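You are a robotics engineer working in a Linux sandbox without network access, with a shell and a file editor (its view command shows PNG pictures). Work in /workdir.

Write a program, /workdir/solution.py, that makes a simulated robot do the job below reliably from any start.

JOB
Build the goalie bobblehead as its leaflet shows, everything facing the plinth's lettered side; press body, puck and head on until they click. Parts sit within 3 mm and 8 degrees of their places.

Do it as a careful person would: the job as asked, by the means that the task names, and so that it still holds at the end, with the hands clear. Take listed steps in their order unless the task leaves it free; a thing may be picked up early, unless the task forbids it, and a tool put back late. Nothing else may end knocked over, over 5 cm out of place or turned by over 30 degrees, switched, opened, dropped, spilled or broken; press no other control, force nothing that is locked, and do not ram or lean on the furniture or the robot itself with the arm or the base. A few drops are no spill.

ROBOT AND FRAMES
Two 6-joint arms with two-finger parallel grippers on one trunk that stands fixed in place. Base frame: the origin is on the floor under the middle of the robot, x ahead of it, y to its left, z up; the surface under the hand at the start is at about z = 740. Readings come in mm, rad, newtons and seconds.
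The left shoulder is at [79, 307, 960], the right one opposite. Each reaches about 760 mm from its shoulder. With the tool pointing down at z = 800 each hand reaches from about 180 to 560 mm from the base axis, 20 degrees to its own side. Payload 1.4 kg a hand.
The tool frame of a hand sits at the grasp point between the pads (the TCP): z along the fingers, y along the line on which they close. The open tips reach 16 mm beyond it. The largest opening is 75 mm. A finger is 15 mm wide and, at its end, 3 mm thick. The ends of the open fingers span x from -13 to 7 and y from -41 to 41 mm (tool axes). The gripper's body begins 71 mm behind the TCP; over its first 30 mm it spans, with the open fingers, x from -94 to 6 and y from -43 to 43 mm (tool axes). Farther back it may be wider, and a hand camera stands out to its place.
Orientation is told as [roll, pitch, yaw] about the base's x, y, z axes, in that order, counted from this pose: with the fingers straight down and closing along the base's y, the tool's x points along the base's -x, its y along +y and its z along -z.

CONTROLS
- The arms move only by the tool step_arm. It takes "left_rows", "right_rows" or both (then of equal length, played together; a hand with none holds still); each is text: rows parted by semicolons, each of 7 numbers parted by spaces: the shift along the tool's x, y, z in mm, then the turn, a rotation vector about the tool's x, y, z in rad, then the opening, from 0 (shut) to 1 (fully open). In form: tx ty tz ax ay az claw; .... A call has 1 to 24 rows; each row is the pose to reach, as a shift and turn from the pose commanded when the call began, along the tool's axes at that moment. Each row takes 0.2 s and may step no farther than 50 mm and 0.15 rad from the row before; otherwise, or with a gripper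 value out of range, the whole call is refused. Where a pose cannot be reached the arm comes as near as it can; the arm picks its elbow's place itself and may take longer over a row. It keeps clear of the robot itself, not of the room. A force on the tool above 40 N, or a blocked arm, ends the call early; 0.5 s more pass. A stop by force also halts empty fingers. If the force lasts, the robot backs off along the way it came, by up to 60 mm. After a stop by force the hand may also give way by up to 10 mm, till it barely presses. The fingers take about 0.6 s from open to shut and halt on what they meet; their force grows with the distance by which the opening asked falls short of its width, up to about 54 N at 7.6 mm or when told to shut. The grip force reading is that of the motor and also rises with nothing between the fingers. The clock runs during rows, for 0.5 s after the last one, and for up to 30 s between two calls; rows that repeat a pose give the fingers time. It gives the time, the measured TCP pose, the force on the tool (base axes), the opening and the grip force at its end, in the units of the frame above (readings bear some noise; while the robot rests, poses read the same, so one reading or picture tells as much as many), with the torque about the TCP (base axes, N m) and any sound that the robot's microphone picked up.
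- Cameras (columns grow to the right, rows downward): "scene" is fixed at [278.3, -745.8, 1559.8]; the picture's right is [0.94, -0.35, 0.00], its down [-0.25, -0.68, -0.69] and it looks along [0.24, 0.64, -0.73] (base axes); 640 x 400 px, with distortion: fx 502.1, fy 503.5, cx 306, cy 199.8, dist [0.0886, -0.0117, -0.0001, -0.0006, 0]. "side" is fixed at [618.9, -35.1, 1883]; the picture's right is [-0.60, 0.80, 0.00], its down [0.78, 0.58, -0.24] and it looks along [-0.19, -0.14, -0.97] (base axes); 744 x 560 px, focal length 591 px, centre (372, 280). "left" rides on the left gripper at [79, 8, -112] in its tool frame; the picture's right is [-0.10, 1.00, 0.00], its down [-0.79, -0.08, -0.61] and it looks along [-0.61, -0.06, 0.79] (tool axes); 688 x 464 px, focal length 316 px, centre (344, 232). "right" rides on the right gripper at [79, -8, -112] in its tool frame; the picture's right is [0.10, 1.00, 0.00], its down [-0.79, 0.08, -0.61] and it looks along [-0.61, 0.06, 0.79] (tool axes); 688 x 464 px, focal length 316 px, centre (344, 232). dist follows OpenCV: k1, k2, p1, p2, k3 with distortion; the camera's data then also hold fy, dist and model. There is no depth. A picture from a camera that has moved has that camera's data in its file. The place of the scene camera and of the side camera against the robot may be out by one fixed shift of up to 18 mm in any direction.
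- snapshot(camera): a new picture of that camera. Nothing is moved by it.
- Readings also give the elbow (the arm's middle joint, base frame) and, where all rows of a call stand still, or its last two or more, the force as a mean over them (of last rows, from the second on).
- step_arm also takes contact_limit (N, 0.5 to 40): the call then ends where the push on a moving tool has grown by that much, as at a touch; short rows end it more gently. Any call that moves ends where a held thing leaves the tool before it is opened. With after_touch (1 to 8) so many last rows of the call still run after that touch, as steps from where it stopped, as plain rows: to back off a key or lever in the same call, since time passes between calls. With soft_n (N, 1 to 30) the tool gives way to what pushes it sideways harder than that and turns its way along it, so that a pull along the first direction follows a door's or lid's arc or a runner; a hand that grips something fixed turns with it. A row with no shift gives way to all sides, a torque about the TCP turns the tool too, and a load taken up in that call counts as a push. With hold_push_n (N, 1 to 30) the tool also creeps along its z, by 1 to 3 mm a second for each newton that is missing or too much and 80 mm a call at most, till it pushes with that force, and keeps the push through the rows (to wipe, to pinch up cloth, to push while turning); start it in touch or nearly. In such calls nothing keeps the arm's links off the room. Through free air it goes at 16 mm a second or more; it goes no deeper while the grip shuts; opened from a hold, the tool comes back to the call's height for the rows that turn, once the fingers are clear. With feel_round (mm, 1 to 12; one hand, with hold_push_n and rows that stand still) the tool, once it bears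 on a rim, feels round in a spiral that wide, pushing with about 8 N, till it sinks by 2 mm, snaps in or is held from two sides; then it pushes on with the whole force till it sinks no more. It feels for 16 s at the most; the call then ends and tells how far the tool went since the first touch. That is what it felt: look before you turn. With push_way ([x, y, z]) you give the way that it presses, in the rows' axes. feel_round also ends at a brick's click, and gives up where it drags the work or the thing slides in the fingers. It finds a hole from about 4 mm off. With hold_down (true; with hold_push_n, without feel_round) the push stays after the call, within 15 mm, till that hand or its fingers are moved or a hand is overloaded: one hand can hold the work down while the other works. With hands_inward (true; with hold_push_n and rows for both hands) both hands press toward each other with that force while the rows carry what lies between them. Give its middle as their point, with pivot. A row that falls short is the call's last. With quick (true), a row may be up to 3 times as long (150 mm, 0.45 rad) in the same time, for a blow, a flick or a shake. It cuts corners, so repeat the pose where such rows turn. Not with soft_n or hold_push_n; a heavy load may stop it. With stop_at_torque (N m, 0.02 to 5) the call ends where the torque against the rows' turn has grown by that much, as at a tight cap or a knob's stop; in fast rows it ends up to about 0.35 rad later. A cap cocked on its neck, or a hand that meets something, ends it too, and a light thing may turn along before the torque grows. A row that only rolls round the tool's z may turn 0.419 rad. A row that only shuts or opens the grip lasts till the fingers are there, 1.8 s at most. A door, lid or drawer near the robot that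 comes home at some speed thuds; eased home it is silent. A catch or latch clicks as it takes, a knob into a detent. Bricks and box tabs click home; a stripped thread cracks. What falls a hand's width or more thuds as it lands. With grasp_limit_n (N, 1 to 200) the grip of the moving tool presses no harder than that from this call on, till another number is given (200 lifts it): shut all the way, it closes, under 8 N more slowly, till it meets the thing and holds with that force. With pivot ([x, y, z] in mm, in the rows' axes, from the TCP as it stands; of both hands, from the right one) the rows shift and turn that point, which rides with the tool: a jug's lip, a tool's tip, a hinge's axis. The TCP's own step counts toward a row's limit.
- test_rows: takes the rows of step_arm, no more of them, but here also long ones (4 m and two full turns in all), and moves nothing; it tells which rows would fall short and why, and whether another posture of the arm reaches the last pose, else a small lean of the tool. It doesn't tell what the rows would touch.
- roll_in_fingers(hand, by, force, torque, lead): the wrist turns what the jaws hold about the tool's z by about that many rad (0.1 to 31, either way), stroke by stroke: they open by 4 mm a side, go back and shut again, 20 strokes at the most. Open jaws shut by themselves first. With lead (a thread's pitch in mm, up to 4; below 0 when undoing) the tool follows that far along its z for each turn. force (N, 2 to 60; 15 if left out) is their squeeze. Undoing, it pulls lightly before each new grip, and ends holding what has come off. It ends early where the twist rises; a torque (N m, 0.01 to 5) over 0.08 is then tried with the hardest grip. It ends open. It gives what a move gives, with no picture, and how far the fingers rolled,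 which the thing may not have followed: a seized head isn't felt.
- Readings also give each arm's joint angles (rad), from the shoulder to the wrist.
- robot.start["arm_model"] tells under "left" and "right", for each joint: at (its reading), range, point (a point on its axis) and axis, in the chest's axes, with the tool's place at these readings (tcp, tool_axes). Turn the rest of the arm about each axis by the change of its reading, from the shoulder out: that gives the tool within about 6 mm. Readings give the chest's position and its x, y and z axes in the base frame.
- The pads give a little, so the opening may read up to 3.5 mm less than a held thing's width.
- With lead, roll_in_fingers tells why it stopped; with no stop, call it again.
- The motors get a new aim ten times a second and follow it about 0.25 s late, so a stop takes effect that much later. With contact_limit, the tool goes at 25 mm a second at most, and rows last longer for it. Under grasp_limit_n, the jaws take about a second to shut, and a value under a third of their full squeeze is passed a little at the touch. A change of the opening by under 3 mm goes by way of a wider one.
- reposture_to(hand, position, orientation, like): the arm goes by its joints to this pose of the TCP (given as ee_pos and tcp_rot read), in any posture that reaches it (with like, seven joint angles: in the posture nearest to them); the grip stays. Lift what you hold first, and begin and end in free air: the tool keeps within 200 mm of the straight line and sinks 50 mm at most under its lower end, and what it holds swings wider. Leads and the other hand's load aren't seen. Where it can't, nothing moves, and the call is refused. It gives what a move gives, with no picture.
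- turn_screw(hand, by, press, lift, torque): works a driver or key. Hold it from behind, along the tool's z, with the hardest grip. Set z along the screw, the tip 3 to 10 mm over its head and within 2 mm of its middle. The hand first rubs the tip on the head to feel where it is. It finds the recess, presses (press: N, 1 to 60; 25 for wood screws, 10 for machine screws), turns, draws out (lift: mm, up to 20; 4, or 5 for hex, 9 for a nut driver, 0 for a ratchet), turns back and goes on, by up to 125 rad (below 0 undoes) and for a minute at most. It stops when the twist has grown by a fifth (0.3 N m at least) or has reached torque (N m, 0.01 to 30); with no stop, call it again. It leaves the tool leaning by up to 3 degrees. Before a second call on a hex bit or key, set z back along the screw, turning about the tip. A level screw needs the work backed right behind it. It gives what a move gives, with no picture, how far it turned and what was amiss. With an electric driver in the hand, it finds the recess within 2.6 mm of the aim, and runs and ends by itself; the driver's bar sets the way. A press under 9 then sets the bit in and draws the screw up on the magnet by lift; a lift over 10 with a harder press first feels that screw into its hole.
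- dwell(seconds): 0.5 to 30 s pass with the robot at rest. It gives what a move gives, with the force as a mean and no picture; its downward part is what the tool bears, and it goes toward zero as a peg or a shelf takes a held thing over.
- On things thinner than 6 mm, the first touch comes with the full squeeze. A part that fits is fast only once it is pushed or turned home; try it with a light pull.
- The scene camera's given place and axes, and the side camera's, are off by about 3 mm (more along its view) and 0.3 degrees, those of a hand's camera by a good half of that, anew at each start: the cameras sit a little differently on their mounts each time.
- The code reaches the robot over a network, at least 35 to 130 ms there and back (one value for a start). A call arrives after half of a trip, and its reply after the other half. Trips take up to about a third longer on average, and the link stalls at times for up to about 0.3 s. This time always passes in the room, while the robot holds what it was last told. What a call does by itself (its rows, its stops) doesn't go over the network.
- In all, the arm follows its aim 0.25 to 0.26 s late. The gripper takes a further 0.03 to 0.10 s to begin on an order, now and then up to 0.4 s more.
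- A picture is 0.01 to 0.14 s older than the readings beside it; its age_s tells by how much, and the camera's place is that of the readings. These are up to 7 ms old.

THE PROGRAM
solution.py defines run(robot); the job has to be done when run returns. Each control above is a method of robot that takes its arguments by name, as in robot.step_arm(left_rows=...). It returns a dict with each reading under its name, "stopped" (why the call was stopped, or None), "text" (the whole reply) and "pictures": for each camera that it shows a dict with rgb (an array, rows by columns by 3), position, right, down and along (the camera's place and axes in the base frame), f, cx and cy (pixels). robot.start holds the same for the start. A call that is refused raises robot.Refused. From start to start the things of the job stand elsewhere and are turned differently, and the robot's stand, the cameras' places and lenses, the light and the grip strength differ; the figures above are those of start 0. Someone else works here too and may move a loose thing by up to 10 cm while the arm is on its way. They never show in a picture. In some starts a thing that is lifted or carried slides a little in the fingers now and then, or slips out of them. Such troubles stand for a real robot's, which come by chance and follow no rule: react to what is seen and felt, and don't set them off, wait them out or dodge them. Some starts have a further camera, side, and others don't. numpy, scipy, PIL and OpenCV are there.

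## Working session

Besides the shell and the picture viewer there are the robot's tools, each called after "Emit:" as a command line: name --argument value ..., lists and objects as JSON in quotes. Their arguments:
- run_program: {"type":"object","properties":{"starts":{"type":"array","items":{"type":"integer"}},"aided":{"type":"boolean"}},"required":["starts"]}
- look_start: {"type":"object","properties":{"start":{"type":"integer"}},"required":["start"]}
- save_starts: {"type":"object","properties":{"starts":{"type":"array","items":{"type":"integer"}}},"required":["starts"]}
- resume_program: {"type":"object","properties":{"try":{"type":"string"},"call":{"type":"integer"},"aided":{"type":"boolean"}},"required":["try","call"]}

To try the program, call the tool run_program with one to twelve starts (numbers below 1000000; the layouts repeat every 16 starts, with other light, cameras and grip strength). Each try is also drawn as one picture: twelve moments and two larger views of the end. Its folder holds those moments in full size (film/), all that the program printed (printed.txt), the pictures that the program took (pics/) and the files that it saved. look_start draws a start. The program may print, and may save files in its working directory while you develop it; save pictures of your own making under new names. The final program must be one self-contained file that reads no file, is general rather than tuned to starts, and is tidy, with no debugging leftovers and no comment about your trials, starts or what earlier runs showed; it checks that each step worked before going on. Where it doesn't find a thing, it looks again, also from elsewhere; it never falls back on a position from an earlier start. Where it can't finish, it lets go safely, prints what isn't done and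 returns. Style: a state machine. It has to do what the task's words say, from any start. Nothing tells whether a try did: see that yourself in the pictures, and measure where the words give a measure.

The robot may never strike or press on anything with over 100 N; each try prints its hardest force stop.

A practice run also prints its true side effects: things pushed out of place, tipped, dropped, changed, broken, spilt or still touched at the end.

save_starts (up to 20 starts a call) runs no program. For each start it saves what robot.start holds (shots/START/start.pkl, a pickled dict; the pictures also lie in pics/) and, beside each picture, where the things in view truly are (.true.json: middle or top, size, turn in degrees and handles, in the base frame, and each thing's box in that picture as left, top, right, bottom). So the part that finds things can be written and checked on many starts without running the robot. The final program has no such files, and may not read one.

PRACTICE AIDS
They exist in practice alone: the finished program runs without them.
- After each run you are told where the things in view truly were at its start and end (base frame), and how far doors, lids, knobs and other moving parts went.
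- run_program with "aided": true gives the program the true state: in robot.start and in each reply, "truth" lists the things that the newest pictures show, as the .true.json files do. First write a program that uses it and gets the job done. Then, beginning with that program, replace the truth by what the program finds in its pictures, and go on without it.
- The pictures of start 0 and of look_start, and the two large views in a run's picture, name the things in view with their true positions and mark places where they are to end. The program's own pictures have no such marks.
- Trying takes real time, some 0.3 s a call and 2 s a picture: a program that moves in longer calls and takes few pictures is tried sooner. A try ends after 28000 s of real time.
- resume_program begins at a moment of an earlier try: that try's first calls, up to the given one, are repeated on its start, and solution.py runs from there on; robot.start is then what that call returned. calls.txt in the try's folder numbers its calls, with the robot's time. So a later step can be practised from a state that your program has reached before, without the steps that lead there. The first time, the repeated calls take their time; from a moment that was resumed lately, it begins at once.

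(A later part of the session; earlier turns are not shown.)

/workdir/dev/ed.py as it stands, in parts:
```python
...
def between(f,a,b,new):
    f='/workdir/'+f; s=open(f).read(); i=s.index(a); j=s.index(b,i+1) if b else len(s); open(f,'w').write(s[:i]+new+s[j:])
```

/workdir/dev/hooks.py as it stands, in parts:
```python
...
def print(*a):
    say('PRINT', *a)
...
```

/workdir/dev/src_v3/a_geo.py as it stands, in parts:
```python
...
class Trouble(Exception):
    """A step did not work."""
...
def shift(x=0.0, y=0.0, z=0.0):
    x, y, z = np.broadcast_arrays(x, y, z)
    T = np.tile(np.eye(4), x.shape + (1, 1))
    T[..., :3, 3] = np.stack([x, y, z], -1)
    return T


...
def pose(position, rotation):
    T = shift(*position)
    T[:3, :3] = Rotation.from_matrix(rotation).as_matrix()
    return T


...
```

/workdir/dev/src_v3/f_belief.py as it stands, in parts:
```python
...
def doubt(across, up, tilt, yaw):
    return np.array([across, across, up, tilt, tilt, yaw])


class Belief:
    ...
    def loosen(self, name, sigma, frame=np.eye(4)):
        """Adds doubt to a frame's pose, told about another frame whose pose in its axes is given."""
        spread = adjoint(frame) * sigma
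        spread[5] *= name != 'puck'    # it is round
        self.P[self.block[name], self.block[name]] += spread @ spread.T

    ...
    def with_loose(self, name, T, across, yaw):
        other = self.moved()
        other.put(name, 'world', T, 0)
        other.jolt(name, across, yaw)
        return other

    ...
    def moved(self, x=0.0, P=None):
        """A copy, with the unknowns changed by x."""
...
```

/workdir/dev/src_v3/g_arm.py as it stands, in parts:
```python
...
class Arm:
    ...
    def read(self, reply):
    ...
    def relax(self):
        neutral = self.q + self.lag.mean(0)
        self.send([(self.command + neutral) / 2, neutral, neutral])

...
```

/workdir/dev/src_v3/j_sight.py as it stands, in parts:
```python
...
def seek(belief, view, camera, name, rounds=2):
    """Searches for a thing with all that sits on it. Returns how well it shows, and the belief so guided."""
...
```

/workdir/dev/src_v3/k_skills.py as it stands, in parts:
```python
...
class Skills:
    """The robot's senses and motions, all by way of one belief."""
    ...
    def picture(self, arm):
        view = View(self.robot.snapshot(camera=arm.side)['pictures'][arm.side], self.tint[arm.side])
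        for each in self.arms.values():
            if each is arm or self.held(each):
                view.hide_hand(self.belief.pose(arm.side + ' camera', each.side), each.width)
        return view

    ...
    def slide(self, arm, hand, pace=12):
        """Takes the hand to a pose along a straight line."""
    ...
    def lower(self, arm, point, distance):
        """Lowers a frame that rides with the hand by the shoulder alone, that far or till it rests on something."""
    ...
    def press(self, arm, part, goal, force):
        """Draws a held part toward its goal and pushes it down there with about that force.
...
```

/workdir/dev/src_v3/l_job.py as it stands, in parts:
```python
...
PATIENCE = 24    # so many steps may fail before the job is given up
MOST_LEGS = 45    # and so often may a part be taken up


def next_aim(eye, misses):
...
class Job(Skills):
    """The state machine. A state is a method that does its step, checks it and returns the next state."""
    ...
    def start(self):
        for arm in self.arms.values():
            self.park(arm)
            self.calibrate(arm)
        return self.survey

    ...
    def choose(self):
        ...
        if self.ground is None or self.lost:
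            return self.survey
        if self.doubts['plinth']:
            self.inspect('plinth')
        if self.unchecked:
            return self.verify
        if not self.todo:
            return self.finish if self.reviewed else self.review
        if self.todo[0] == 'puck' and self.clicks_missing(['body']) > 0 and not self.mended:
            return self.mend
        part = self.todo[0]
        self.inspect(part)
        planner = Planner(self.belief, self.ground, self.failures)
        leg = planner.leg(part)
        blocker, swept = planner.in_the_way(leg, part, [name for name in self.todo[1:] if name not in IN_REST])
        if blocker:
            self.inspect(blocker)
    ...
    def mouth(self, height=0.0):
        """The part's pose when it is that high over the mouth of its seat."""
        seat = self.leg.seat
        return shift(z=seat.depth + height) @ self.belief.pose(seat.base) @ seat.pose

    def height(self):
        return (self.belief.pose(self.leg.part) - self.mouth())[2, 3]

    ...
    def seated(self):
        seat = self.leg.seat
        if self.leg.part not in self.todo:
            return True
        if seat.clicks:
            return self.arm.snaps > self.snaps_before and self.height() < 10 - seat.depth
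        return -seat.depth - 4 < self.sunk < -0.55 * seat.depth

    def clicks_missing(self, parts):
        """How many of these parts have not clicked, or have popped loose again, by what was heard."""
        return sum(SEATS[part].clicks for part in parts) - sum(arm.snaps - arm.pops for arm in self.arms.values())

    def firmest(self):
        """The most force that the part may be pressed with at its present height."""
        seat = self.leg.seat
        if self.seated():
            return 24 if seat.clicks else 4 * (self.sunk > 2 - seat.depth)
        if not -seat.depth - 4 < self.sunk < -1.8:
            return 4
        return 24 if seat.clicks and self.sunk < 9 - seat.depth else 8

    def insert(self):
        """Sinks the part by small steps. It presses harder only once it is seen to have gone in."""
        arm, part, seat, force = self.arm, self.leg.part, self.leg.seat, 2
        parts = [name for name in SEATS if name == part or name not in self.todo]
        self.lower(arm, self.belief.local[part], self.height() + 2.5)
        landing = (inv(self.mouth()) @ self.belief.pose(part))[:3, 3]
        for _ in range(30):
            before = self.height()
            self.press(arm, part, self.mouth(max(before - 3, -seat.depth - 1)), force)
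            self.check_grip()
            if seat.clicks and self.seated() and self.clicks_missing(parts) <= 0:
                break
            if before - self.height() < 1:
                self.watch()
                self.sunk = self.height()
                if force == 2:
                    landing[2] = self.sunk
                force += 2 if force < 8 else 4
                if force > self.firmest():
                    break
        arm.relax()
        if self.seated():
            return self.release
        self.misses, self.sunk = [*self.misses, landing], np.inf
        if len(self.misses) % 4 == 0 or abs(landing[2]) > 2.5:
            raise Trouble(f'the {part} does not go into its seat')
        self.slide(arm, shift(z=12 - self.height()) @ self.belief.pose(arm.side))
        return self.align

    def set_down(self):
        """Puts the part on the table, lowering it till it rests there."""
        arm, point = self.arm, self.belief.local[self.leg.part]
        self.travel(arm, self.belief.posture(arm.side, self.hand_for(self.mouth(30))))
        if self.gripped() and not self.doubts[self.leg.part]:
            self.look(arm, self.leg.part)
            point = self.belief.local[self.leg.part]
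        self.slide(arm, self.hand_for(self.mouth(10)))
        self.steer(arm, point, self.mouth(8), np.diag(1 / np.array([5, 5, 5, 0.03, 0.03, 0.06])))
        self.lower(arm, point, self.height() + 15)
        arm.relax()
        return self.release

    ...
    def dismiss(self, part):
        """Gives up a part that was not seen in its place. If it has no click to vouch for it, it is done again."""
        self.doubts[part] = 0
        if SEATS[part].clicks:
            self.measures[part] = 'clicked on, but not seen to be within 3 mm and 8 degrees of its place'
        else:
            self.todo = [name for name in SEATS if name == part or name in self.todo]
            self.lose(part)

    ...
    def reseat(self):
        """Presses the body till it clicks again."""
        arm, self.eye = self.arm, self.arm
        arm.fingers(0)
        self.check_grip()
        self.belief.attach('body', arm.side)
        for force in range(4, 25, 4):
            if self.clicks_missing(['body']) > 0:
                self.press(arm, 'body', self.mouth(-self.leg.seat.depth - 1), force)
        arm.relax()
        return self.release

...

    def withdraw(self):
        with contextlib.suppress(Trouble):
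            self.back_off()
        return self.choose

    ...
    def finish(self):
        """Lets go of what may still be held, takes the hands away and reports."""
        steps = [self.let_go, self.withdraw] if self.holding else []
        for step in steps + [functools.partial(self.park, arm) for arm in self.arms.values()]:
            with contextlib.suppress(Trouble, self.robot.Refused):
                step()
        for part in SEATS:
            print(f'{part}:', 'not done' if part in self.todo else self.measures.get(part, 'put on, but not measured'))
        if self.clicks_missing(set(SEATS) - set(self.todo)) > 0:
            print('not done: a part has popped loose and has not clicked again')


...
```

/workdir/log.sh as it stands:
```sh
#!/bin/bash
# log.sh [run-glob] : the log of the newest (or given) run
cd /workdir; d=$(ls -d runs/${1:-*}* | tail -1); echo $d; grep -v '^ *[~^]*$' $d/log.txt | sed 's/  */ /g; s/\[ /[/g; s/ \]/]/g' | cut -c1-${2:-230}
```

```bash
cd /workdir && cat dev/ed.py && python3 - <<'E'
import sys; sys.path.insert(0,'dev')
p='src/l_job.py'; s=open(p).read()
def sub(a,b):
    global s
    assert s.count(a)==1,(a,s.count(a)); s=s.replace(a,b)
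sub("""        if len(self.misses) % 4 == 0 or abs(landing[2]) > 2.5:
""","""        if len(self.misses) % 4 == 0 or max(abs(landing[2]), -self.height()) > 2.5:
""")
sub("""                arm.relax()
                return self.release
            self.slide(arm, shift(z=max(30""","""                arm.relax()
                return self.release
            if self.leg.seat.clicks and self.height() < 3.5 - self.leg.seat.depth:
                return self.tug
            self.slide(arm, shift(z=max(30""")
sub("""    def withdraw(self):
""","""    def tug(self):
        \"\"\"Tries by a light pull whether a part has clicked unheard: then the plinth stays with the hand.\"\"\"
        arm, part, camera = self.arm, self.leg.part, self.eye.side + ' camera'
        plinth = self.belief.pose('plinth', arm.side)
        with contextlib.suppress(Trouble):
            self.slide(arm, shift(z=12) @ self.belief.pose(arm.side))
        view, hanging = self.picture(self.eye), self.belief.moved()
        hanging.put('plinth', arm.side, plinth, 0)
        hanging.loosen('plinth', doubt(0.7, 0.7, 0.05, 0.05), inv(plinth))
        loose, fast = (fit(each, seek(each, view, camera, 'plinth')[1], view, camera, 'plinth').score
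                       for each in (self.belief, hanging))
        if loose > fast + 0.08:
            raise Trouble(f'the {part} has not clicked')
        self.lower(arm, self.belief.local[part], 20)
        self.press(arm, part, self.mouth(-self.leg.seat.depth - 1), 16)
        arm.relax()
        arm.snaps = self.snaps_before + 1
        return self.release

    def withdraw(self):
""")
open(p,'w').write(s)
E
cat > dev/deaf.py <<'E'

# ---- development harness: a first insertion is broken off before the click, and no snap is passed on
DEAF = dict(poked=set())
_getattr = Spy.__getattr__
def _ga(s, name):
    call = _getattr(s, name)
    def step(**k):
        r = dict(call(**k))
        if 'snap' in r['text']: DEAF[s.job.leg.part if s.job.leg else None] = True
        r['text'] = r['text'].replace('snap', '....'); return r
    return step
Spy.__getattr__ = _ga
_p2 = Skills.press
def press2(self, arm, part, goal, force):
    seat = self.leg.seat
    first = seat.clicks and part not in DEAF['poked'] and not DEAF.get(part)
    if first and (goal - self.mouth())[2, 3] < 2.5 - seat.depth: goal = self.mouth(2.5 - seat.depth); force = min(force, 2)
    _p2(self, arm, part, goal, force)
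    if first and self.height() < 3.4 - seat.depth:
        DEAF['poked'].add(part); raise Trouble('POKED, clicked=%s' % DEAF.get(part))
Skills.press = press2
_tug = Job.tug
def tug(self):
    global fit
    f0, scores, z0 = fit, [], self.height()
    def spy(*a):
        r = f0(*a); scores.append(round(r.score, 2)); say('PRINT tugfit', self.leg.part, 'clicked', DEAF.get(self.leg.part), scores, 'h %.1f -> %.1f' % (z0, self.height())) if len(scores) == 2 else 0; return r
    fit = spy
    try: return _tug(self)
    finally: fit = f0
Job.tug = tug
E
./build.sh hooks deaf; cat sum.sh
```

```text
def sub(f,a,b,n=1):
    f='/workdir/'+f; s=open(f).read(); assert s.count(a)==n,(f,a,s.count(a)); open(f,'w').write(s.replace(a,b))
def between(f,a,b,new):
    f='/workdir/'+f; s=open(f).read(); i=s.index(a); j=s.index(b,i+1) if b else len(s); open(f,'w').write(s[:i]+new+s[j:])
2377 solution.py
#!/bin/bash
# sum.sh <run-prefix> : one short line per event
cd /workdir; for d in runs/$1*; do echo "## $d"; grep -E "== (reach|release|regauge|abandon|finish)|PRINT|TEXT|AMISS|Error|TRUTH|NOTHING|${3:-NOTHING}" $d/log.txt | grep -v "heard: snap$" | sed -E 's/  */ /g; s/\[ /[/g; s/ \]/]/g; s/== (reach|release) t=[0-9/]* //; s/ from its place//; s/ mm and /mm /; s/ degrees/d/; s/; the commanded.*//; s/ to (plinth|body) / /' | grep -v "misses \[\]" | cut -c1-${2:-130} | tr '\n' '|' | sed -E 's/PRINT //g; s/\|\[[0-9]*\] (backdrop|body|stick|puck|head): / \1 /g'; echo; done
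```

Emit:
run_program --starts '[106,100,103]'

```text
start 106: the program ran to its end; ended at 683 s after 338 calls; force stops 0; side effects: none; picture: runs/039_start106/film.png
truly, at the start (base frame, mm): backdrop board middle [503.0, -459.0, 791.0], turned -51.0 degrees; goalie stick middle [438.0, -379.0, 787.0], turned -51.0 degrees; goalie body middle [509.0, -36.0, 786.0], turned -20.0 degrees; tiny puck middle [371.0, -153.0, 745.0], turned 17.0 degrees; polar bear head middle [338.0, -256.0, 772.0], turned -57.0 degrees; neck spring middle [511.0, -31.0, 855.0], turned to -0.0 degrees (shut 0.0, open 10.0); slotted rest middle [473.0, -422.0, 748.0], turned -51.0 degrees; yellow button cap middle [430.0, 120.0, 749.0], turned -90.0 degrees; bobblehead plinth middle [455.0, -200.0, 752.0], turned -90.0 degrees; blue battery middle [430.0, 188.0, 765.0], turned -90.0 degrees; battery cover middle [510.0, 100.0, 758.0], turned -90.0 degrees; blue battery middle [495.0, 188.0, 765.0], turned -90.0 degrees; thumb nut middle [430.0, 250.0, 747.0], turned -90.0 degrees; thumb nut middle [495.0, 250.0, 747.0], turned -90.0 degrees; goalie bobblehead leaflet middle [705.0, -329.0, 873.0], turned -89.0 degrees; small cherry jar middle [-85.0, -572.0, 773.0], turned 180.0 degrees
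truly, at the end (base frame, mm): backdrop board middle [458.0, -208.0, 791.0], turned -91.0 degrees; goalie stick middle [393.0, -196.0, 789.0], turned -92.0 degrees; goalie body middle [419.0, -208.0, 798.0], turned -91.0 degrees; tiny puck middle [394.0, -240.0, 763.0], turned 77.0 degrees; polar bear head middle [423.0, -208.0, 883.0], turned -1.0 degrees; neck spring middle [425.0, -208.0, 866.0], turned to 1.0 degrees (shut 0.0, open 10.0); goal light base middle [470.0, 437.0, 769.0], turned -90.0 degrees; slotted rest middle [474.0, -423.0, 748.0], turned -52.0 degrees; thumb nut middle [430.0, 250.0, 747.0], turned -90.0 degrees; bobblehead plinth middle [424.0, -208.0, 752.0], turned -91.0 degrees; blue battery middle [430.0, 188.0, 765.0], turned -90.0 degrees; bulb rest middle [435.0, 635.0, 749.0], turned -90.0 degrees; thumb nut middle [495.0, 250.0, 747.0], turned -90.0 degrees; blue battery middle [495.0, 188.0, 765.0], turned -90.0 degrees; lamp reflector middle [515.0, 635.0, 768.0], turned -90.0 degrees; small cherry jar middle [-85.0, -572.0, 773.0], turned 180.0 degrees
truly, parts that move: neck spring turns from 0 (shut) to 10 (open) degrees: -0 at the start, -3.5 to 2 on the way, 1 at the end

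start 100: the program ran to its end; ended at 619 s after 299 calls; force stops 0; side effects: none; picture: runs/039_start100/film.png
truly, at the start (base frame, mm): backdrop board middle [489.0, -525.0, 791.0], turned -58.0 degrees; goalie stick middle [434.0, -438.0, 787.0], turned -58.0 degrees; goalie body middle [484.0, -336.0, 786.0], turned 41.0 degrees; tiny puck middle [529.0, -82.0, 745.0], turned -40.0 degrees; polar bear head middle [325.0, -126.0, 772.0], turned -31.0 degrees; yellow button cap middle [480.0, 120.0, 749.0], turned -90.0 degrees; blue battery middle [480.0, 188.0, 765.0], turned -90.0 degrees; bobblehead plinth middle [505.0, -200.0, 752.0], turned -90.0 degrees; battery cover middle [560.0, 100.0, 758.0], turned -90.0 degrees; slotted rest middle [464.0, -485.0, 748.0], turned -58.0 degrees; neck spring middle [481.0, -332.0, 855.0], turned to -0.0 degrees (shut 0.0, open 10.0); blue battery middle [545.0, 188.0, 765.0], turned -90.0 degrees; thumb nut middle [480.0, 250.0, 747.0], turned -90.0 degrees; thumb nut middle [545.0, 250.0, 747.0], turned -90.0 degrees
truly, at the end (base frame, mm): backdrop board middle [515.0, -209.0, 791.0], turned -92.0 degrees; goalie stick middle [450.0, -195.0, 789.0], turned -92.0 degrees; goalie body middle [475.0, -207.0, 798.0], turned -91.0 degrees; tiny puck middle [451.0, -240.0, 763.0], turned -40.0 degrees; polar bear head middle [480.0, -207.0, 883.0], turned -1.0 degrees; neck spring middle [481.0, -208.0, 866.0], turned to 0.7 degrees (shut 0.0, open 10.0); slotted rest middle [464.0, -485.0, 748.0], turned -58.0 degrees; goal light base middle [520.0, 437.0, 769.0], turned -90.0 degrees; thumb nut middle [480.0, 250.0, 747.0], turned -90.0 degrees; bulb rest middle [485.0, 635.0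, 749.0], turned -90.0 degrees; blue battery middle [480.0, 188.0, 765.0], turned -90.0 degrees; bobblehead plinth middle [481.0, -208.0, 752.0], turned -91.0 degrees
truly, parts that move: neck spring turns from 0 (shut) to 10 (open) degrees: -0 at the start, -3.5 to 2.2 on the way, 0.7 at the end

start 103: the program ran to its end; ended at 1254 s after 426 calls; force stops 0; side effects: none; picture: runs/039_start103/film.png
truly, at the start (base frame, mm): backdrop board middle [307.0, -394.0, 791.0], turned -123.0 degrees; goalie stick middle [364.0, -307.0, 787.0], turned -123.0 degrees; goalie body middle [460.0, -253.0, 786.0], turned 105.0 degrees; tiny puck middle [414.0, 28.0, 745.0], turned -165.0 degrees; polar bear head middle [236.0, -170.0, 772.0], turned 12.0 degrees; slotted rest middle [333.0, -354.0, 748.0], turned -123.0 degrees; neck spring middle [454.0, -254.0, 855.0], turned to -0.0 degrees (shut 0.0, open 10.0); bobblehead plinth middle [405.0, -100.0, 752.0], turned -90.0 degrees; yellow button cap middle [380.0, 220.0, 749.0], turned -90.0 degrees; battery cover middle [460.0, 200.0, 758.0], turned -90.0 degrees; goalie bobblehead leaflet middle [636.0, -56.0, 873.0], turned -90.0 degrees; blue battery middle [380.0, 288.0, 765.0], turned -90.0 degrees; blue battery middle [445.0, 288.0, 765.0], turned -90.0 degrees
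truly, at the end (base frame, mm): backdrop board middle [268.0, -132.0, 797.0], turned -136.0 degrees; goalie stick middle [231.0, -78.0, 789.0], turned -135.0 degrees; goalie body middle [349.0, -80.0, 761.0], turned -29.0 degrees; tiny puck middle [200.0, -111.0, 763.0], turned 150.0 degrees; polar bear head middle [389.0, -5.0, 762.0], turned -36.0 degrees; slotted rest middle [333.0, -354.0, 748.0], turned -123.0 degrees; thumb nut middle [380.0, 350.0, 747.0], turned -90.0 degrees; blue battery middle [380.0, 288.0, 765.0], turned -90.0 degrees; goal light base middle [420.0, 537.0, 769.0], turned -90.0 degrees; thumb nut middle [445.0, 350.0, 747.0], turned -90.0 degrees; blue battery middle [445.0, 288.0, 765.0], turned -90.0 degrees; yellow button cap middle [380.0, 220.0, 749.0], turned -90.0 degrees; battery cover middle [460.0, 200.0, 758.0], turned -90.0 degrees; bobblehead plinth middle [244.0, -108.0, 752.0], turned -135.0 degrees; bulb rest middle [385.0, 735.0, 749.0], turned -90.0 degrees
truly, parts that move: neck spring turns from 0 (shut) to 10 (open) degrees: -0 at the start, -6.7 to 10.2 on the way, 2.3 at the end
```

```bash
cd /workdir; for s in 106 100 103; do echo "## $s"; grep -E "PRINT|TEXT|== (release|reach|abandon|let_go|survey)" runs/039_start$s/log.txt | cut -c1-130 | sed 's/ where it should be//' | tr '\n' '|'; echo; done
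```

```text
## 106
[5] == survey t=10/0 |[22] == reach t=77/137 right backdrop to plinth  z52 p0.40 c12|[56] == release t=156/161 backdrop misses []|[62] == reach t=170/166 right body to plinth  z70 p0.55 c12|[84] PRINT insert: POKED, clicked=None|[86] PRINT tugfit body clicked None [np.float64(0.7), np.float64(0.39)] h -6.1 -> 5.7|[86] PRINT tug: the body has not clicked|[148] TEXT heard: snap|[172] PRINT insert: the body does not go into its seat|[174] PRINT tugfit body clicked True [np.float64(0.37), np.float64(0.79)] h -4.8 -> -1.4|[177] == release t=353/230 body misses [[-0.6, 0.6, 0.7], [-1.3, 0.2, 0.5], [0.1, 0.3, -6.4]]|[184] == reach t=372/235 right stick to plinth  z82 p0.40 c17|[212] == release t=426/251 stick misses []|[217] == reach t=437/257 right puck to plinth  z20 p0.70 c24|[246] PRINT insert: POKED, clicked=None|[248] PRINT tugfit puck clicked None [np.float64(0.68), np.float64(0.42)] h -3.2 -> 8.7|[248] PRINT tug: the puck has not clicked|[267] TEXT heard: snap|[270] PRINT insert: the puck is not seen|[272] PRINT tugfit puck clicked True [np.float64(0.38), np.float64(0.73)] h -6.1 -> -1.9|[275] == release t=542/280 puck misses []|[282] == reach t=560/286 right head to body  z46 p0.40 c12|[324] PRINT insert: POKED, clicked=None|[326] PRINT tugfit head clicked None [np.float64(0.39), np.float64(0.69)] h -32.5 -> -30.8|[328] TEXT heard: snap|[329] == release t=658/311 head misses []|[338] PRINT backdrop: 0.5 mm and 1.6 degrees from its place|[338] PRINT body: 0.7 mm and 0.3 degrees from its place|[338] PRINT stick: 0.4 mm and 0.7 degrees from its place|[338] PRINT puck: 0.4 mm and 2.2 degrees from its place|[338] PRINT head: 0.5 mm and 0.3 degrees from its place|
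## 100
[5] == survey t=10/0 |[22] == reach t=76/136 right backdrop to plinth  z52 p0.40 c12|[68] == release t=171/163 backdrop misses []|[73] == reach t=183/169 right body to world (480,-320 up1.0) z69 p0.70 c25|[90] == release t=213/175 body misses []|[95] == reach t=227/177 right body to plinth  z70 p0.55 c12|[118] TEXT heard: snap|[118] PRINT insert: POKED, clicked=True|[120] PRINT tugfit body clicked True [np.float64(0.58), np.float64(0.69)] h -6.9 -> -4.4|[123] == release t=278/189 body misses []|[128] == reach t=289/194 right stick to plinth  z82 p0.40 c16|[159] == release t=345/210 stick misses []|[164] == reach t=357/215 right puck to plinth  z20 p0.70 c23|[189] PRINT insert: POKED, clicked=None|[191] PRINT tugfit puck clicked None [np.float64(0.7), np.float64(0.44)] h -3.7 -> 10.7|[191] PRINT tug: the puck has not clicked|[205] PRINT align: the puck is not seen|[223] TEXT heard: snap|[240] PRINT insert: the puck does not go into its seat|[242] PRINT tugfit puck clicked True [np.float64(0.46), np.float64(0.61)] h -4.3 -> -1.2|[245] == release t=502/254 puck misses [[-0.2, 0.3, -6.3]]|[251] == reach t=515/259 right head to body  z46 p0.40 c12|[285] PRINT insert: POKED, clicked=None|[287] PRINT tugfit head clicked None [np.float64(0.55), np.float64(0.75)] h -33.2 -> -29.8|[290] TEXT heard: snap|[291] == release t=592/279 head misses []|[299] PRINT backdrop: 2.2 mm and 2.1 degrees from its place|[299] PRINT body: 1.4 mm and 0.7 degrees from its place|[299] PRINT stick: 2.6 mm and 0.9 degrees from its place|[299] PRINT puck: 1.8 mm and 0.4 degrees from its place|[299] PRINT head: 0.7 mm and 0.6 degrees from its place|
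## 103
[5] == survey t=10/0 |[22] == reach t=75/135 right backdrop to plinth  z68 p0.10 c14|[54] == release t=150/161 backdrop misses []|[59] == reach t=162/167 right body to world (320,120 up1.0) z69 p0.70 c25|[80] == release t=199/173 body misses []|[84] == reach t=205/175 left body to plinth  z70 p0.55 c12|[110] TEXT heard: snap|[110] PRINT insert: POKED, clicked=True|[112] PRINT tugfit body clicked True [np.float64(0.71), np.float64(0.75)] h -7.5 -> -5.6|[115] == release t=269/187 body misses []|[121] == reach t=283/192 right stick to plinth  z82 p0.40 c16|[148] == release t=340/208 stick misses []|[153] == reach t=351/214 right puck to plinth  z20 p0.70 c22|[183] PRINT insert: POKED, clicked=None|[185] PRINT tugfit puck clicked None [np.float64(0.72), np.float64(0.45)] h -2.6 -> 10.6|[185] PRINT tug: the puck has not clicked|[196] PRINT align: the puck is not seen|[215] TEXT heard: snap|[231] PRINT insert: the puck does not go into its seat|[233] PRINT tugfit puck clicked True [np.float64(0.48), np.float64(0.54)] h -4.4 -> -0.6|[237] == release t=500/256 puck misses [[0.3, 0.9, -5.4]]|[242] == reach t=511/261 right head to body  z46 p0.25 c13|[287] PRINT insert: the head does not go into its seat|[289] TEXT heard: snap|[290] PRINT regauge: the plinth is not seen|[291] TEXT heard: pop|[293] PRINT regauge: the plinth is not seen|[299] PRINT carry: the plinth is not seen|[304] PRINT carry: the plinth is not seen|[311] PRINT carry: the plinth is not seen|[311] == abandon t=704/348 w=47.2|[315] PRINT set_down: the right hand is held up|[315] == let_go t=717/348 w=46.9|[318] == survey t=723/348 |[336] PRINT choose: the plinth is not seen|[338] PRINT choose: the plinth is not seen|[338] == survey t=808/475 |[355] PRINT choose: the plinth is not seen|[357] PRINT choose: the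 plinth is not seen|[360] PRINT choose: the plinth is not seen|[360] == survey t=921/578 |[378] PRINT choose: the plinth is not seen|[380] PRINT choose: the plinth is not seen|[385] PRINT choose: the plinth is not seen|[385] == survey t=1046/670 |[402] PRINT choose: the plinth is not seen|[406] PRINT choose: the plinth is not seen|[408] PRINT choose: the plinth is not seen|[408] == survey t=1159/752 |[424] PRINT choose: the plinth is not seen|[426] PRINT backdrop: 0.7 mm and 0.2 degrees from its place|[426] PRINT body: 0.5 mm and 0.3 degrees from its place|[426] PRINT stick: 0.9 mm and 0.6 degrees from its place|[426] PRINT puck: 0.1 mm and 0.6 degrees from its place|[426] PRINT head: not done|[426] PRINT not done: a part has popped loose and has not clicked again|
```

```bash
cd /workdir && ./log.sh 039_start103 170 | awk -F'[][]' '$2>=262 && $2<=294'; echo; ./log.sh 039_start106 170 | awk -F'[][]' '$2>=140 && $2<=180'
```

```text
[262] look 80 r head 0.68 [0. -0. 0. 0. 0. 0.] plinth 0.72 [-0.2 0. 0.2 -0. 0. -0.] body 0.54 [-0. 0. -0. -0. 0. 0.]
[264] lower [0.5 -0.1 -0.8 -1.5 -0.3 0.4] w=47.2
[265] press 2 h -0.8 -> -11.9 [0.5 -0.5] F [5. 1.8 0.8]
[266] press 2 h -11.9 -> -16.1 [0. 0.] F [4.4 1.6 2.7]
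[267] press 2 h -16.1 -> -19.8 [0.2 0.1] F [3.8 1.1 3.]
[268] press 2 h -19.8 -> -23.5 [-0. -0.1] F [2.4 0.6 3.7]
[269] press 2 h -23.5 -> -24.4 [-0.1 -0.1] F [2.8 1.5 6.1]
[270] look 81 r head 0.67 [0. -0. 0. -0. -0. 0.] plinth 0.70 [0.5 -0.5 -0.4 -0.1 -0.1 -0.] body 0.60 [0. 0.4 0.3 0.1 0.2 -0.]
[271] press 4 h -24.2 -> -25.5 [-0.5 -0.3] F [1.6 1.1 8.9]
[272] press 4 h -25.5 -> -26.0 [-0.7 -0.3] F [2.2 2. 8.4]
[273] look 82 r head 0.69 [0. -0. 0. -0. -0. 0.] plinth 0.73 [0.2 -0.7 -0.3 -0.1 -0.1 -0.] body 0.57 [0. 0. 0. 0. 0. -0.]
[274] press 6 h -25.9 -> -30.3 [-0.7 -0.1] F [1.9 1.4 5.9]
[275] press 2 h -30.3 -> -30.1 [-0.9 0.1] F [-0.3 0.3 6.2]
[276] look 83 r head 0.66 [0. -0. 0. -0. -0. 0.] plinth 0.73 [0.1 -0. -0.1 -0. -0. 0.] body 0.58 [-0. 0. 0. 0. -0. -0.]
[277] press 2 h -30.0 -> -30.0 [-0.9 -0.] F [-0.1 -0.2 5.9]
[278] look 84 r head 0.68 [0. -0. 0. -0. -0. 0.] plinth 0.74 [0.1 -0.1 -0. -0. -0. 0.] body 0.58 [-0. 0. -0. 0. -0. -0.]
[279] press 2 h -30.0 -> -30.1 [-0.9 0.2] F [-0.3 1.2 6.2]
[280] look 85 r head 0.67 [0. -0. 0. -0. -0. 0.] plinth 0.73 [0. 0.1 0. 0. -0. 0.] body 0.58 [-0. 0. -0. -0. -0. -0.]
[281] press 2 h -30.1 -> -30.6 [-0.8 0.1] F [0.4 -0.1 6.8]
[282] look 86 r head 0.68 [0. -0. 0. -0. -0. 0.] plinth 0.71 [0.1 -0. -0.1 0. -0. 0.] body 0.59 [0. 0. -0. 0. -0. -0.]
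[283] press 2 h -30.5 -> -30.8 [-0.6 -0.3] F [0.1 0.2 6.3]
[284] look 87 r head 0.68 [0. -0. 0. -0. -0. 0.] plinth 0.71 [0.1 -0.4 -0.1 -0. -0. 0.] body 0.61 [0. -0. -0. -0. -0. -0.]
[285] press 2 h -30.7 -> -30.7 [-0.7 0.] F [-0.6 -0.7 5.3]
[286] look 88 r head 0.68 [0. -0. 0. -0. -0. 0.] plinth 0.74 [0.1 -0.1 -0. -0. -0. 0.] body 0.59 [0. -0. 0. -0. -0. -0.]
[287] PRINT insert: the head does not go into its seat
[287] == recover t=606/299 w=47.2
[288] == regauge t=609/299 w=47.2
[289] TEXT heard: snap
[290] look 89 r plinth 0.15 [-0.3 0.1 0.4 0.1 -0.1 0.2]
[290] PRINT regauge: the plinth is not seen where it should be
[290] == recover t=613/301 w=47.2
[290] == regauge t=613/301 w=47.2
[291] TEXT heard: pop
[293] NEAR 90 plinth 0.41/2 (274,-136,753) y-94 d rival 0.34 (403,-220,753) y95 d 18s
[293] PRINT regauge: the plinth is not seen where it should be
[293] == recover t=621/320 w=47.2
[293] == regauge t=621/320 w=47.2

[142] steer 5 [-0.4 1.3 1.3 0.8 0.4 0.2] -> [0.2 -0.8 -1.2 0.4 0.1 0.6] 0.6
[143] look 49 r body 0.56 [0. -0. 0. -0. -0. -0.]
[144] look 50 l body 0.64 [-0.2 0.2 -0. 0. 0. 0.] plinth 0.81 [-0. 0.2 0.1 -0. 0. 0.]
[146] lower [0.1 0.3 0. -1.1 -0.2 -0.5] w=58.6
[147] press 2 h 0.0 -> -5.8 [0.3 -0.8] F [3.6 2.4 0.9]
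[148] TEXT heard: snap
[148] press 2 h -5.8 -> -6.7 [0.6 -0.9] F [-1.8 0.4 7.1]
[149] look 51 r body 0.54 [0. -0. 0. -0. -0. -0.]
[150] look 52 l body 0.58 [-0.2 0.5 0.4 0. 0. 0.1] plinth 0.78 [-0. 0. -0.1 -0. 0. 0.]
[151] press 4 h -6.4 -> -7.2 [0.4 -1.1] F [-2. -0.1 9.7]
[152] look 53 r body 0.54 [0. -0. 0. -0. -0. -0.]
[153] look 54 l body 0.56 [-0. 0.3 0.4 0. 0. 0.] plinth 0.77 [-0.2 -0.1 -0.3 -0. 0. 0.]
[154] press 6 h -6.8 -> -7.2 [0.3 -1.1] F [-2.8 0. 12.]
[155] look 55 r body 0.55 [0. -0. 0. -0. -0. -0.]
[156] look 56 l body 0.51 [-0. 0.3 0.5 0. -0. 0.] plinth 0.78 [-0.1 -0. -0.1 -0. 0. 0.]
[157] press 8 h -6.9 -> -7.5 [0.4 -1.2] F [-2.7 -0.6 14.1]
[158] look 57 r body 0.55 [0. -0. 0. -0. -0. -0.]
[159] look 58 l body 0.37 [-0. 0.3 0.4 0. -0. 0.] plinth 0.79 [-0. -0. 0. -0. -0. 0.]
[160] press 12 h -7.4 -> -7.9 [0.4 -1.7] F [-1.9 -0.9 17.1]
[161] look 59 r body 0.55 [0. -0. 0. -0. -0. -0.]
[162] look 60 l body 0.36 [-0. 0.3 0.5 0. -0. 0.] plinth 0.78 [-0.1 -0.1 -0.3 -0. 0. 0.]
[163] press 16 h -7.5 -> -8.1 [0.4 -1.5] F [-2.5 -0.1 19.6]
[164] look 61 r body 0.54 [0. -0. 0. -0. -0. -0.]
[165] look 62 l body 0.38 [0. 0.3 0.5 0. -0. 0.] plinth 0.79 [-0.1 -0.1 -0.3 -0. 0. 0.]
[166] press 20 h -7.6 -> -7.7 [0. -1.4] F [-3.8 -1.2 18.1]
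[167] look 63 r body 0.54 [0. -0. 0. -0. -0. -0.]
[168] look 64 l body 0.40 [-0. 0.3 0.5 0. -0. 0.] plinth 0.80 [-0.1 -0.1 -0.2 -0. 0. -0.]
[169] press 24 h -7.4 -> -7.5 [0.3 -1.1] F [-0.8 -1.3 18.8]
[170] look 65 r body 0.54 [0. -0. 0. -0. -0. -0.]
[171] look 66 l body 0.51 [0. 0.3 0.5 0. -0. 0.] plinth 0.80 [-0.1 -0. -0.2 -0. 0. 0.]
[172] PRINT insert: the body does not go into its seat
[172] == recover t=347/230 w=58.6
[174] PRINT tugfit body clicked True [np.float64(0.37), np.float64(0.79)] h -4.8 -> -1.4
[175] lower [2.2 -9.6 -3.1 -1.9 -0.4 0.] w=58.6
[176] press 16 h -3.1 -> -8.0 [2.8 -13.7] F [-4.8 -1.4 24.5]
[177] == release t=353/230 body misses [[-0.6, 0.6, 0.7], [-1.3, 0.2, 0.5], [0.1, 0.3, -6.4]]
[180] look 67 l plinth 0.73 [1.8 -10.5 0.2 -0. -0. 0.]
[180] measure body 0.57 [0.1 -0.3 0.5 0.2 0.4 -0.2]
[180] == choose t=358/232 
```

```bash
cd /workdir && python3 - <<'E'
import sys; sys.path.insert(0,'dev')
from ed import *
f='src/l_job.py'
sub(f,"""            if self.leg.seat.clicks and self.height() < 3.5 - self.leg.seat.depth:
                return self.tug
""","""            if self.height() < -ENGAGED:
                return self.tug
""")
sub(f,"max(abs(landing[2]), -self.height()) > 2.5:","max(abs(landing[2]), -self.height()) > ENGAGED:")
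sub(f,"""MOST_LEGS = 45    # and so often may a part be taken up
""","""MOST_LEGS = 45    # and so often may a part be taken up
ENGAGED = 2.5    # a part that has sunk this far into its seat may take the plinth along when it is lifted
""")
between(f,"    def tug(self):","    def withdraw(self):",'''    def tug(self):
        """Tries by a light pull whether a part is fast. If it is, the hand rises less and the plinth goes with it."""
        arm, camera, before = self.arm, self.eye.side + ' camera', self.height()
        plinth = self.belief.pose('plinth', arm.side)
        with contextlib.suppress(Trouble):
            self.slide(arm, shift(z=12) @ self.belief.pose(arm.side))
        view, hanging = self.picture(self.eye), self.belief.moved()
        hanging.put('plinth', arm.side, plinth, 0)
        hanging.loosen('plinth', doubt(0.7, 0.7, 0.05, 0.05), inv(plinth))
        loose, fast = (fit(each, seek(each, view, camera, 'plinth')[1], view, camera, 'plinth').score
                       for each in (self.belief, hanging))
        if fast - loose < (self.height() - before - 7.5) / 40:
            raise Trouble(f'the {self.leg.part} is loose in its seat')
        return self.make_fast

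    def make_fast(self):
        """Sets the plinth down again and presses home the part that holds it, which may have clicked unheard."""
        arm, part, seat = self.arm, self.leg.part, self.leg.seat
        self.lower(arm, self.belief.local[part], 20)
        drift = (self.belief.pose(part) - self.mouth())[:2, 3]
        self.belief = self.belief.with_loose('plinth', shift(*drift) @ self.belief.pose('plinth'), 3, 0.05)
        self.press_home()
        if seat.clicks and self.height() < 2 - seat.depth:
            arm.snaps = max(arm.snaps, self.snaps_before + 1)
        arm.relax()
        return self.release

''')
between(f,"    def clicks_missing(self, parts):","    def firmest(self):",'''    def click_missing(self):
        """Whether a part that is on, or in the hand, has not been heard to click, or has popped loose again."""
        parts = [part for part in SEATS if part not in self.todo or self.belief.parent.get(part) in SIDES]
        return sum(SEATS[part].clicks for part in parts) > sum(arm.snaps - arm.pops for arm in self.arms.values())

''')
sub(f,"self.clicks_missing(['body']) > 0 and not self.mended","self.click_missing() and not self.mended")
sub(f,"""        parts = [name for name in SEATS if name == part or name not in self.todo]
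        self.lower""","""        self.lower""")
sub(f,"self.seated() and self.clicks_missing(parts) <= 0:","self.seated() and not self.click_missing():")
sub(f,"""        for force in range(4, 25, 4):
            if self.clicks_missing(['body']) > 0:
                self.press(arm, 'body', self.mouth(-self.leg.seat.depth - 1), force)
        arm.relax()
""","""        self.press_home()
        arm.relax()
""")
sub(f,"""    def set_down(self):
""",'''    def press_home(self):
        """Presses a part that is known to be in its seat, harder and harder as long as a click is missing."""
        seat = self.leg.seat
        for force in range(4, 25 if seat.clicks else 13, 4):
            if self.click_missing() or not seat.clicks:
                self.press(self.arm, self.leg.part, self.mouth(max(self.height() - 4, -seat.depth - 1)), force)

    def set_down(self):
''')
sub(f,"""        if self.clicks_missing(set(SEATS) - set(self.todo)) > 0:
            print('not done: a part has popped loose and has not clicked again')
""","""        if self.click_missing():
            print('not done: a part has not clicked, or has popped loose again')
""")
sub(f,"'clicked on, but not seen to be","'pressed on, but not seen to be")
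E
cat > dev/deaf.py <<'E'

# ---- development harness: a first insertion is broken off part of the way in, and no snap is passed on
CAP[0] = 470
DEAF = dict(poked=set(), depth={})
_getattr = Spy.__getattr__
def _ga(s, name):
    call = _getattr(s, name)
    def step(**k):
        r = dict(call(**k))
        if 'snap' in r['text']: DEAF[s.job.leg.part if s.job.leg else None] = True
        r['text'] = r['text'].replace('snap', '....'); return r
    return step
Spy.__getattr__ = _ga
_p2 = Skills.press
def press2(self, arm, part, goal, force):
    seat = self.leg.seat
    if not DEAF['depth']:
        rng = np.random.default_rng(int(self.robot.start['pictures']['left']['rgb'].sum()))
        DEAF['depth'] = dict(backdrop=3, body=3, stick=3, puck=3, head=rng.uniform(15, 30))
    _p2(self, arm, part, goal, force)
    if part not in DEAF['poked'] and self.height() < -DEAF['depth'][part]:
        DEAF['poked'].add(part); raise Trouble('POKED, clicked=%s' % DEAF.get(part))
Skills.press = press2
_tug = Job.tug
def tug(self):
    global fit
    f0, scores, z0 = fit, [], self.height()
    def spy(*a):
        r = f0(*a); scores.append(round(float(r.score), 2)); say('PRINT tugfit', self.leg.part, 'clicked', DEAF.get(self.leg.part), scores, 'h %.1f -> %.1f' % (z0, self.height())) if len(scores) == 2 else 0; return r
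    fit = spy
    try: return _tug(self)
    finally: fit = f0
Job.tug = tug
E
grep -n "clicks_missing" src/*.py dev/*.py; awk 'length>120' src/*.py; ./build.sh hooks deaf
```

```text
2393 solution.py
```

Emit:
run_program --starts '[103,101,102,105]'

```text
start 103: the program ran to its end; ended at 864 s after 471 calls; force stops 0; side effects: none; picture: runs/040_start103/film.png
truly, at the start (base frame, mm): backdrop board middle [307.0, -394.0, 791.0], turned -123.0 degrees; goalie stick middle [364.0, -307.0, 787.0], turned -123.0 degrees; goalie body middle [460.0, -253.0, 786.0], turned 105.0 degrees; tiny puck middle [414.0, 28.0, 745.0], turned -165.0 degrees; polar bear head middle [236.0, -170.0, 772.0], turned 12.0 degrees; slotted rest middle [333.0, -354.0, 748.0], turned -123.0 degrees; neck spring middle [454.0, -254.0, 855.0], turned to -0.0 degrees (shut 0.0, open 10.0); bobblehead plinth middle [405.0, -100.0, 752.0], turned -90.0 degrees; yellow button cap middle [380.0, 220.0, 749.0], turned -90.0 degrees; battery cover middle [460.0, 200.0, 758.0], turned -90.0 degrees; goalie bobblehead leaflet middle [636.0, -56.0, 873.0], turned -90.0 degrees; blue battery middle [380.0, 288.0, 765.0], turned -90.0 degrees; blue battery middle [445.0, 288.0, 765.0], turned -90.0 degrees
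truly, at the end (base frame, mm): backdrop board middle [415.0, -109.0, 791.0], turned -93.0 degrees; goalie stick middle [350.0, -94.0, 789.0], turned -93.0 degrees; goalie body middle [375.0, -107.0, 798.0], turned -92.0 degrees; tiny puck middle [350.0, -139.0, 763.0], turned -167.0 degrees; polar bear head middle [379.0, -107.0, 883.0], turned -1.0 degrees; neck spring middle [381.0, -107.0, 866.0], turned to 1.2 degrees (shut 0.0, open 10.0); bobblehead plinth middle [381.0, -107.0, 752.0], turned -93.0 degrees; slotted rest middle [333.0, -354.0, 748.0], turned -123.0 degrees; thumb nut middle [380.0, 350.0, 747.0], turned -90.0 degrees; goalie bobblehead leaflet middle [636.0, -56.0, 873.0], turned -90.0 degrees; blue battery middle [380.0, 288.0, 765.0], turned -90.0 degrees; goal light base middle [420.0, 537.0, 769.0], turned -90.0 degrees; thumb nut middle [445.0, 350.0, 747.0], turned -90.0 degrees; blue battery middle [445.0, 288.0, 765.0], turned -90.0 degrees; yellow button cap middle [380.0, 220.0, 749.0], turned -90.0 degrees; battery cover middle [460.0, 200.0, 758.0], turned -90.0 degrees
truly, parts that move: neck spring turns from 0 (shut) to 10 (open) degrees: -0 at the start, -3.1 to 1.7 on the way, 1.2 at the end

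start 101: the program ran to its end; ended at 766 s after 422 calls; force stops 0; side effects: none; picture: runs/040_start101/film.png
truly, at the start (base frame, mm): backdrop board middle [409.0, -460.0, 791.0], turned -73.0 degrees; goalie stick middle [379.0, -361.0, 787.0], turned -73.0 degrees; goalie body middle [497.0, 14.0, 786.0], turned -103.0 degrees; tiny puck middle [384.0, -273.0, 745.0], turned 56.0 degrees; polar bear head middle [537.0, -275.0, 772.0], turned -30.0 degrees; neck spring middle [502.0, 13.0, 855.0], turned to -0.0 degrees (shut 0.0, open 10.0); slotted rest middle [395.0, -414.0, 748.0], turned -73.0 degrees; bobblehead plinth middle [505.0, -150.0, 752.0], turned -90.0 degrees; yellow button cap middle [480.0, 170.0, 749.0], turned -90.0 degrees; blue battery middle [480.0, 238.0, 765.0], turned -90.0 degrees; battery cover middle [560.0, 150.0, 758.0], turned -90.0 degrees; blue battery middle [545.0, 238.0, 765.0], turned -90.0 degrees; thumb nut middle [480.0, 300.0, 747.0], turned -90.0 degrees
truly, at the end (base frame, mm): backdrop board middle [515.0, -159.0, 791.0], turned -89.0 degrees; goalie stick middle [450.0, -149.0, 789.0], turned -89.0 degrees; goalie body middle [476.0, -160.0, 798.0], turned -89.0 degrees; tiny puck middle [453.0, -193.0, 763.0], turned 148.0 degrees; polar bear head middle [480.0, -159.0, 883.0], turned 0.0 degrees; slotted rest middle [396.0, -415.0, 748.0], turned -74.0 degrees; neck spring middle [482.0, -159.0, 866.0], turned to 0.9 degrees (shut 0.0, open 10.0); thumb nut middle [480.0, 300.0, 747.0], turned -90.0 degrees; goal light base middle [520.0, 487.0, 769.0], turned -90.0 degrees; blue battery middle [480.0, 238.0, 765.0], turned -90.0 degrees; thumb nut middle [545.0, 300.0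, 747.0], turned -90.0 degrees
truly, parts that move: neck spring turns from 0 (shut) to 10 (open) degrees: -0 at the start, -1.8 to 2.4 on the way, 0.9 at the end

start 102: the program ran to its end; ended at 649 s after 332 calls; force stops 0; side effects: none; picture: runs/040_start102/film.png
truly, at the start (base frame, mm): backdrop board middle [545.0, -475.0, 791.0], turned -108.0 degrees; goalie stick middle [576.0, -376.0, 787.0], turned -108.0 degrees; goalie body middle [407.0, -173.0, 786.0], turned 158.0 degrees; tiny puck middle [447.0, 47.0, 745.0], turned 65.0 degrees; polar bear head middle [454.0, -326.0, 772.0], turned 19.0 degrees; neck spring middle [405.0, -178.0, 855.0], turned to -0.0 degrees (shut 0.0, open 10.0); yellow button cap middle [530.0, 120.0, 749.0], turned -90.0 degrees; blue battery middle [530.0, 188.0, 765.0], turned -90.0 degrees; slotted rest middle [559.0, -429.0, 748.0], turned -108.0 degrees; battery cover middle [610.0, 100.0, 758.0], turned -90.0 degrees; thumb nut middle [530.0, 250.0, 747.0], turned -90.0 degrees; bobblehead plinth middle [555.0, -200.0, 752.0], turned -90.0 degrees; blue battery middle [595.0, 188.0, 765.0], turned -90.0 degrees; thumb nut middle [595.0, 250.0, 747.0], turned -90.0 degrees
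truly, at the end (base frame, mm): backdrop board middle [565.0, -206.0, 791.0], turned -91.0 degrees; goalie stick middle [499.0, -194.0, 789.0], turned -90.0 degrees; goalie body middle [525.0, -205.0, 798.0], turned -90.0 degrees; tiny puck middle [501.0, -238.0, 763.0], turned 51.0 degrees; polar bear head middle [529.0, -205.0, 883.0], turned -1.0 degrees; neck spring middle [531.0, -205.0, 866.0], turned to 1.1 degrees (shut 0.0, open 10.0); goal light base middle [570.0, 437.0, 769.0], turned -90.0 degrees; slotted rest middle [557.0, -429.0, 748.0], turned -109.0 degrees; thumb nut middle [530.0, 250.0, 747.0], turned -90.0 degrees
truly, parts that move: neck spring turns from 0 (shut) to 10 (open) degrees: -0 at the start, -7.4 to 1.1 on the way, 1.1 at the end

start 105: the program ran to its end; ended at 731 s after 394 calls; force stops 0; side effects: none; picture: runs/040_start105/film.png
truly, at the start (base frame, mm): backdrop board middle [546.0, -523.0, 791.0], turned -99.0 degrees; goalie stick middle [562.0, -421.0, 787.0], turned -99.0 degrees; goalie body middle [397.0, -146.0, 786.0], turned -17.0 degrees; tiny puck middle [521.0, -30.0, 745.0], turned -20.0 degrees; polar bear head middle [391.0, -328.0, 772.0], turned 30.0 degrees; thumb nut middle [530.0, 300.0, 747.0], turned -90.0 degrees; blue battery middle [530.0, 238.0, 765.0], turned -90.0 degrees; neck spring middle [399.0, -141.0, 855.0], turned to -0.0 degrees (shut 0.0, open 10.0); yellow button cap middle [530.0, 170.0, 749.0], turned -90.0 degrees; goal light base middle [570.0, 487.0, 769.0], turned -90.0 degrees; thumb nut middle [595.0, 300.0, 747.0], turned -90.0 degrees; blue battery middle [595.0, 238.0, 765.0], turned -90.0 degrees; small cherry jar middle [15.0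, -522.0, 773.0], turned 180.0 degrees; slotted rest middle [553.0, -476.0, 748.0], turned -99.0 degrees; battery cover middle [610.0, 150.0, 758.0], turned -90.0 degrees; small sage tin middle [15.0, -612.0, 768.0], turned 180.0 degrees
truly, at the end (base frame, mm): backdrop board middle [562.0, -162.0, 791.0], turned -93.0 degrees; goalie stick middle [498.0, -147.0, 789.0], turned -93.0 degrees; goalie body middle [522.0, -160.0, 798.0], turned -93.0 degrees; tiny puck middle [497.0, -191.0, 763.0], turned -23.0 degrees; polar bear head middle [527.0, -160.0, 883.0], turned -3.0 degrees; small cherry jar middle [15.0, -522.0, 773.0], turned 180.0 degrees; small sage tin middle [15.0, -612.0, 768.0], turned 180.0 degrees; mini ginger ale can middle [-85.0, -522.0, 784.0], turned 180.0 degrees; thumb nut middle [530.0, 300.0, 747.0], turned -90.0 degrees; slotted rest middle [554.0, -476.0, 748.0], turned -99.0 degrees; neck spring middle [528.0, -160.0, 866.0], turned to 1.0 degrees (shut 0.0, open 10.0); goal light base middle [570.0, 487.0, 769.0], turned -90.0 degrees; blue battery middle [530.0, 238.0, 765.0], turned -90.0 degrees
truly, parts that move: neck spring turns from 0 (shut) to 10 (open) degrees: -0 at the start, -10 to 1.3 on the way, 1 at the end
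```

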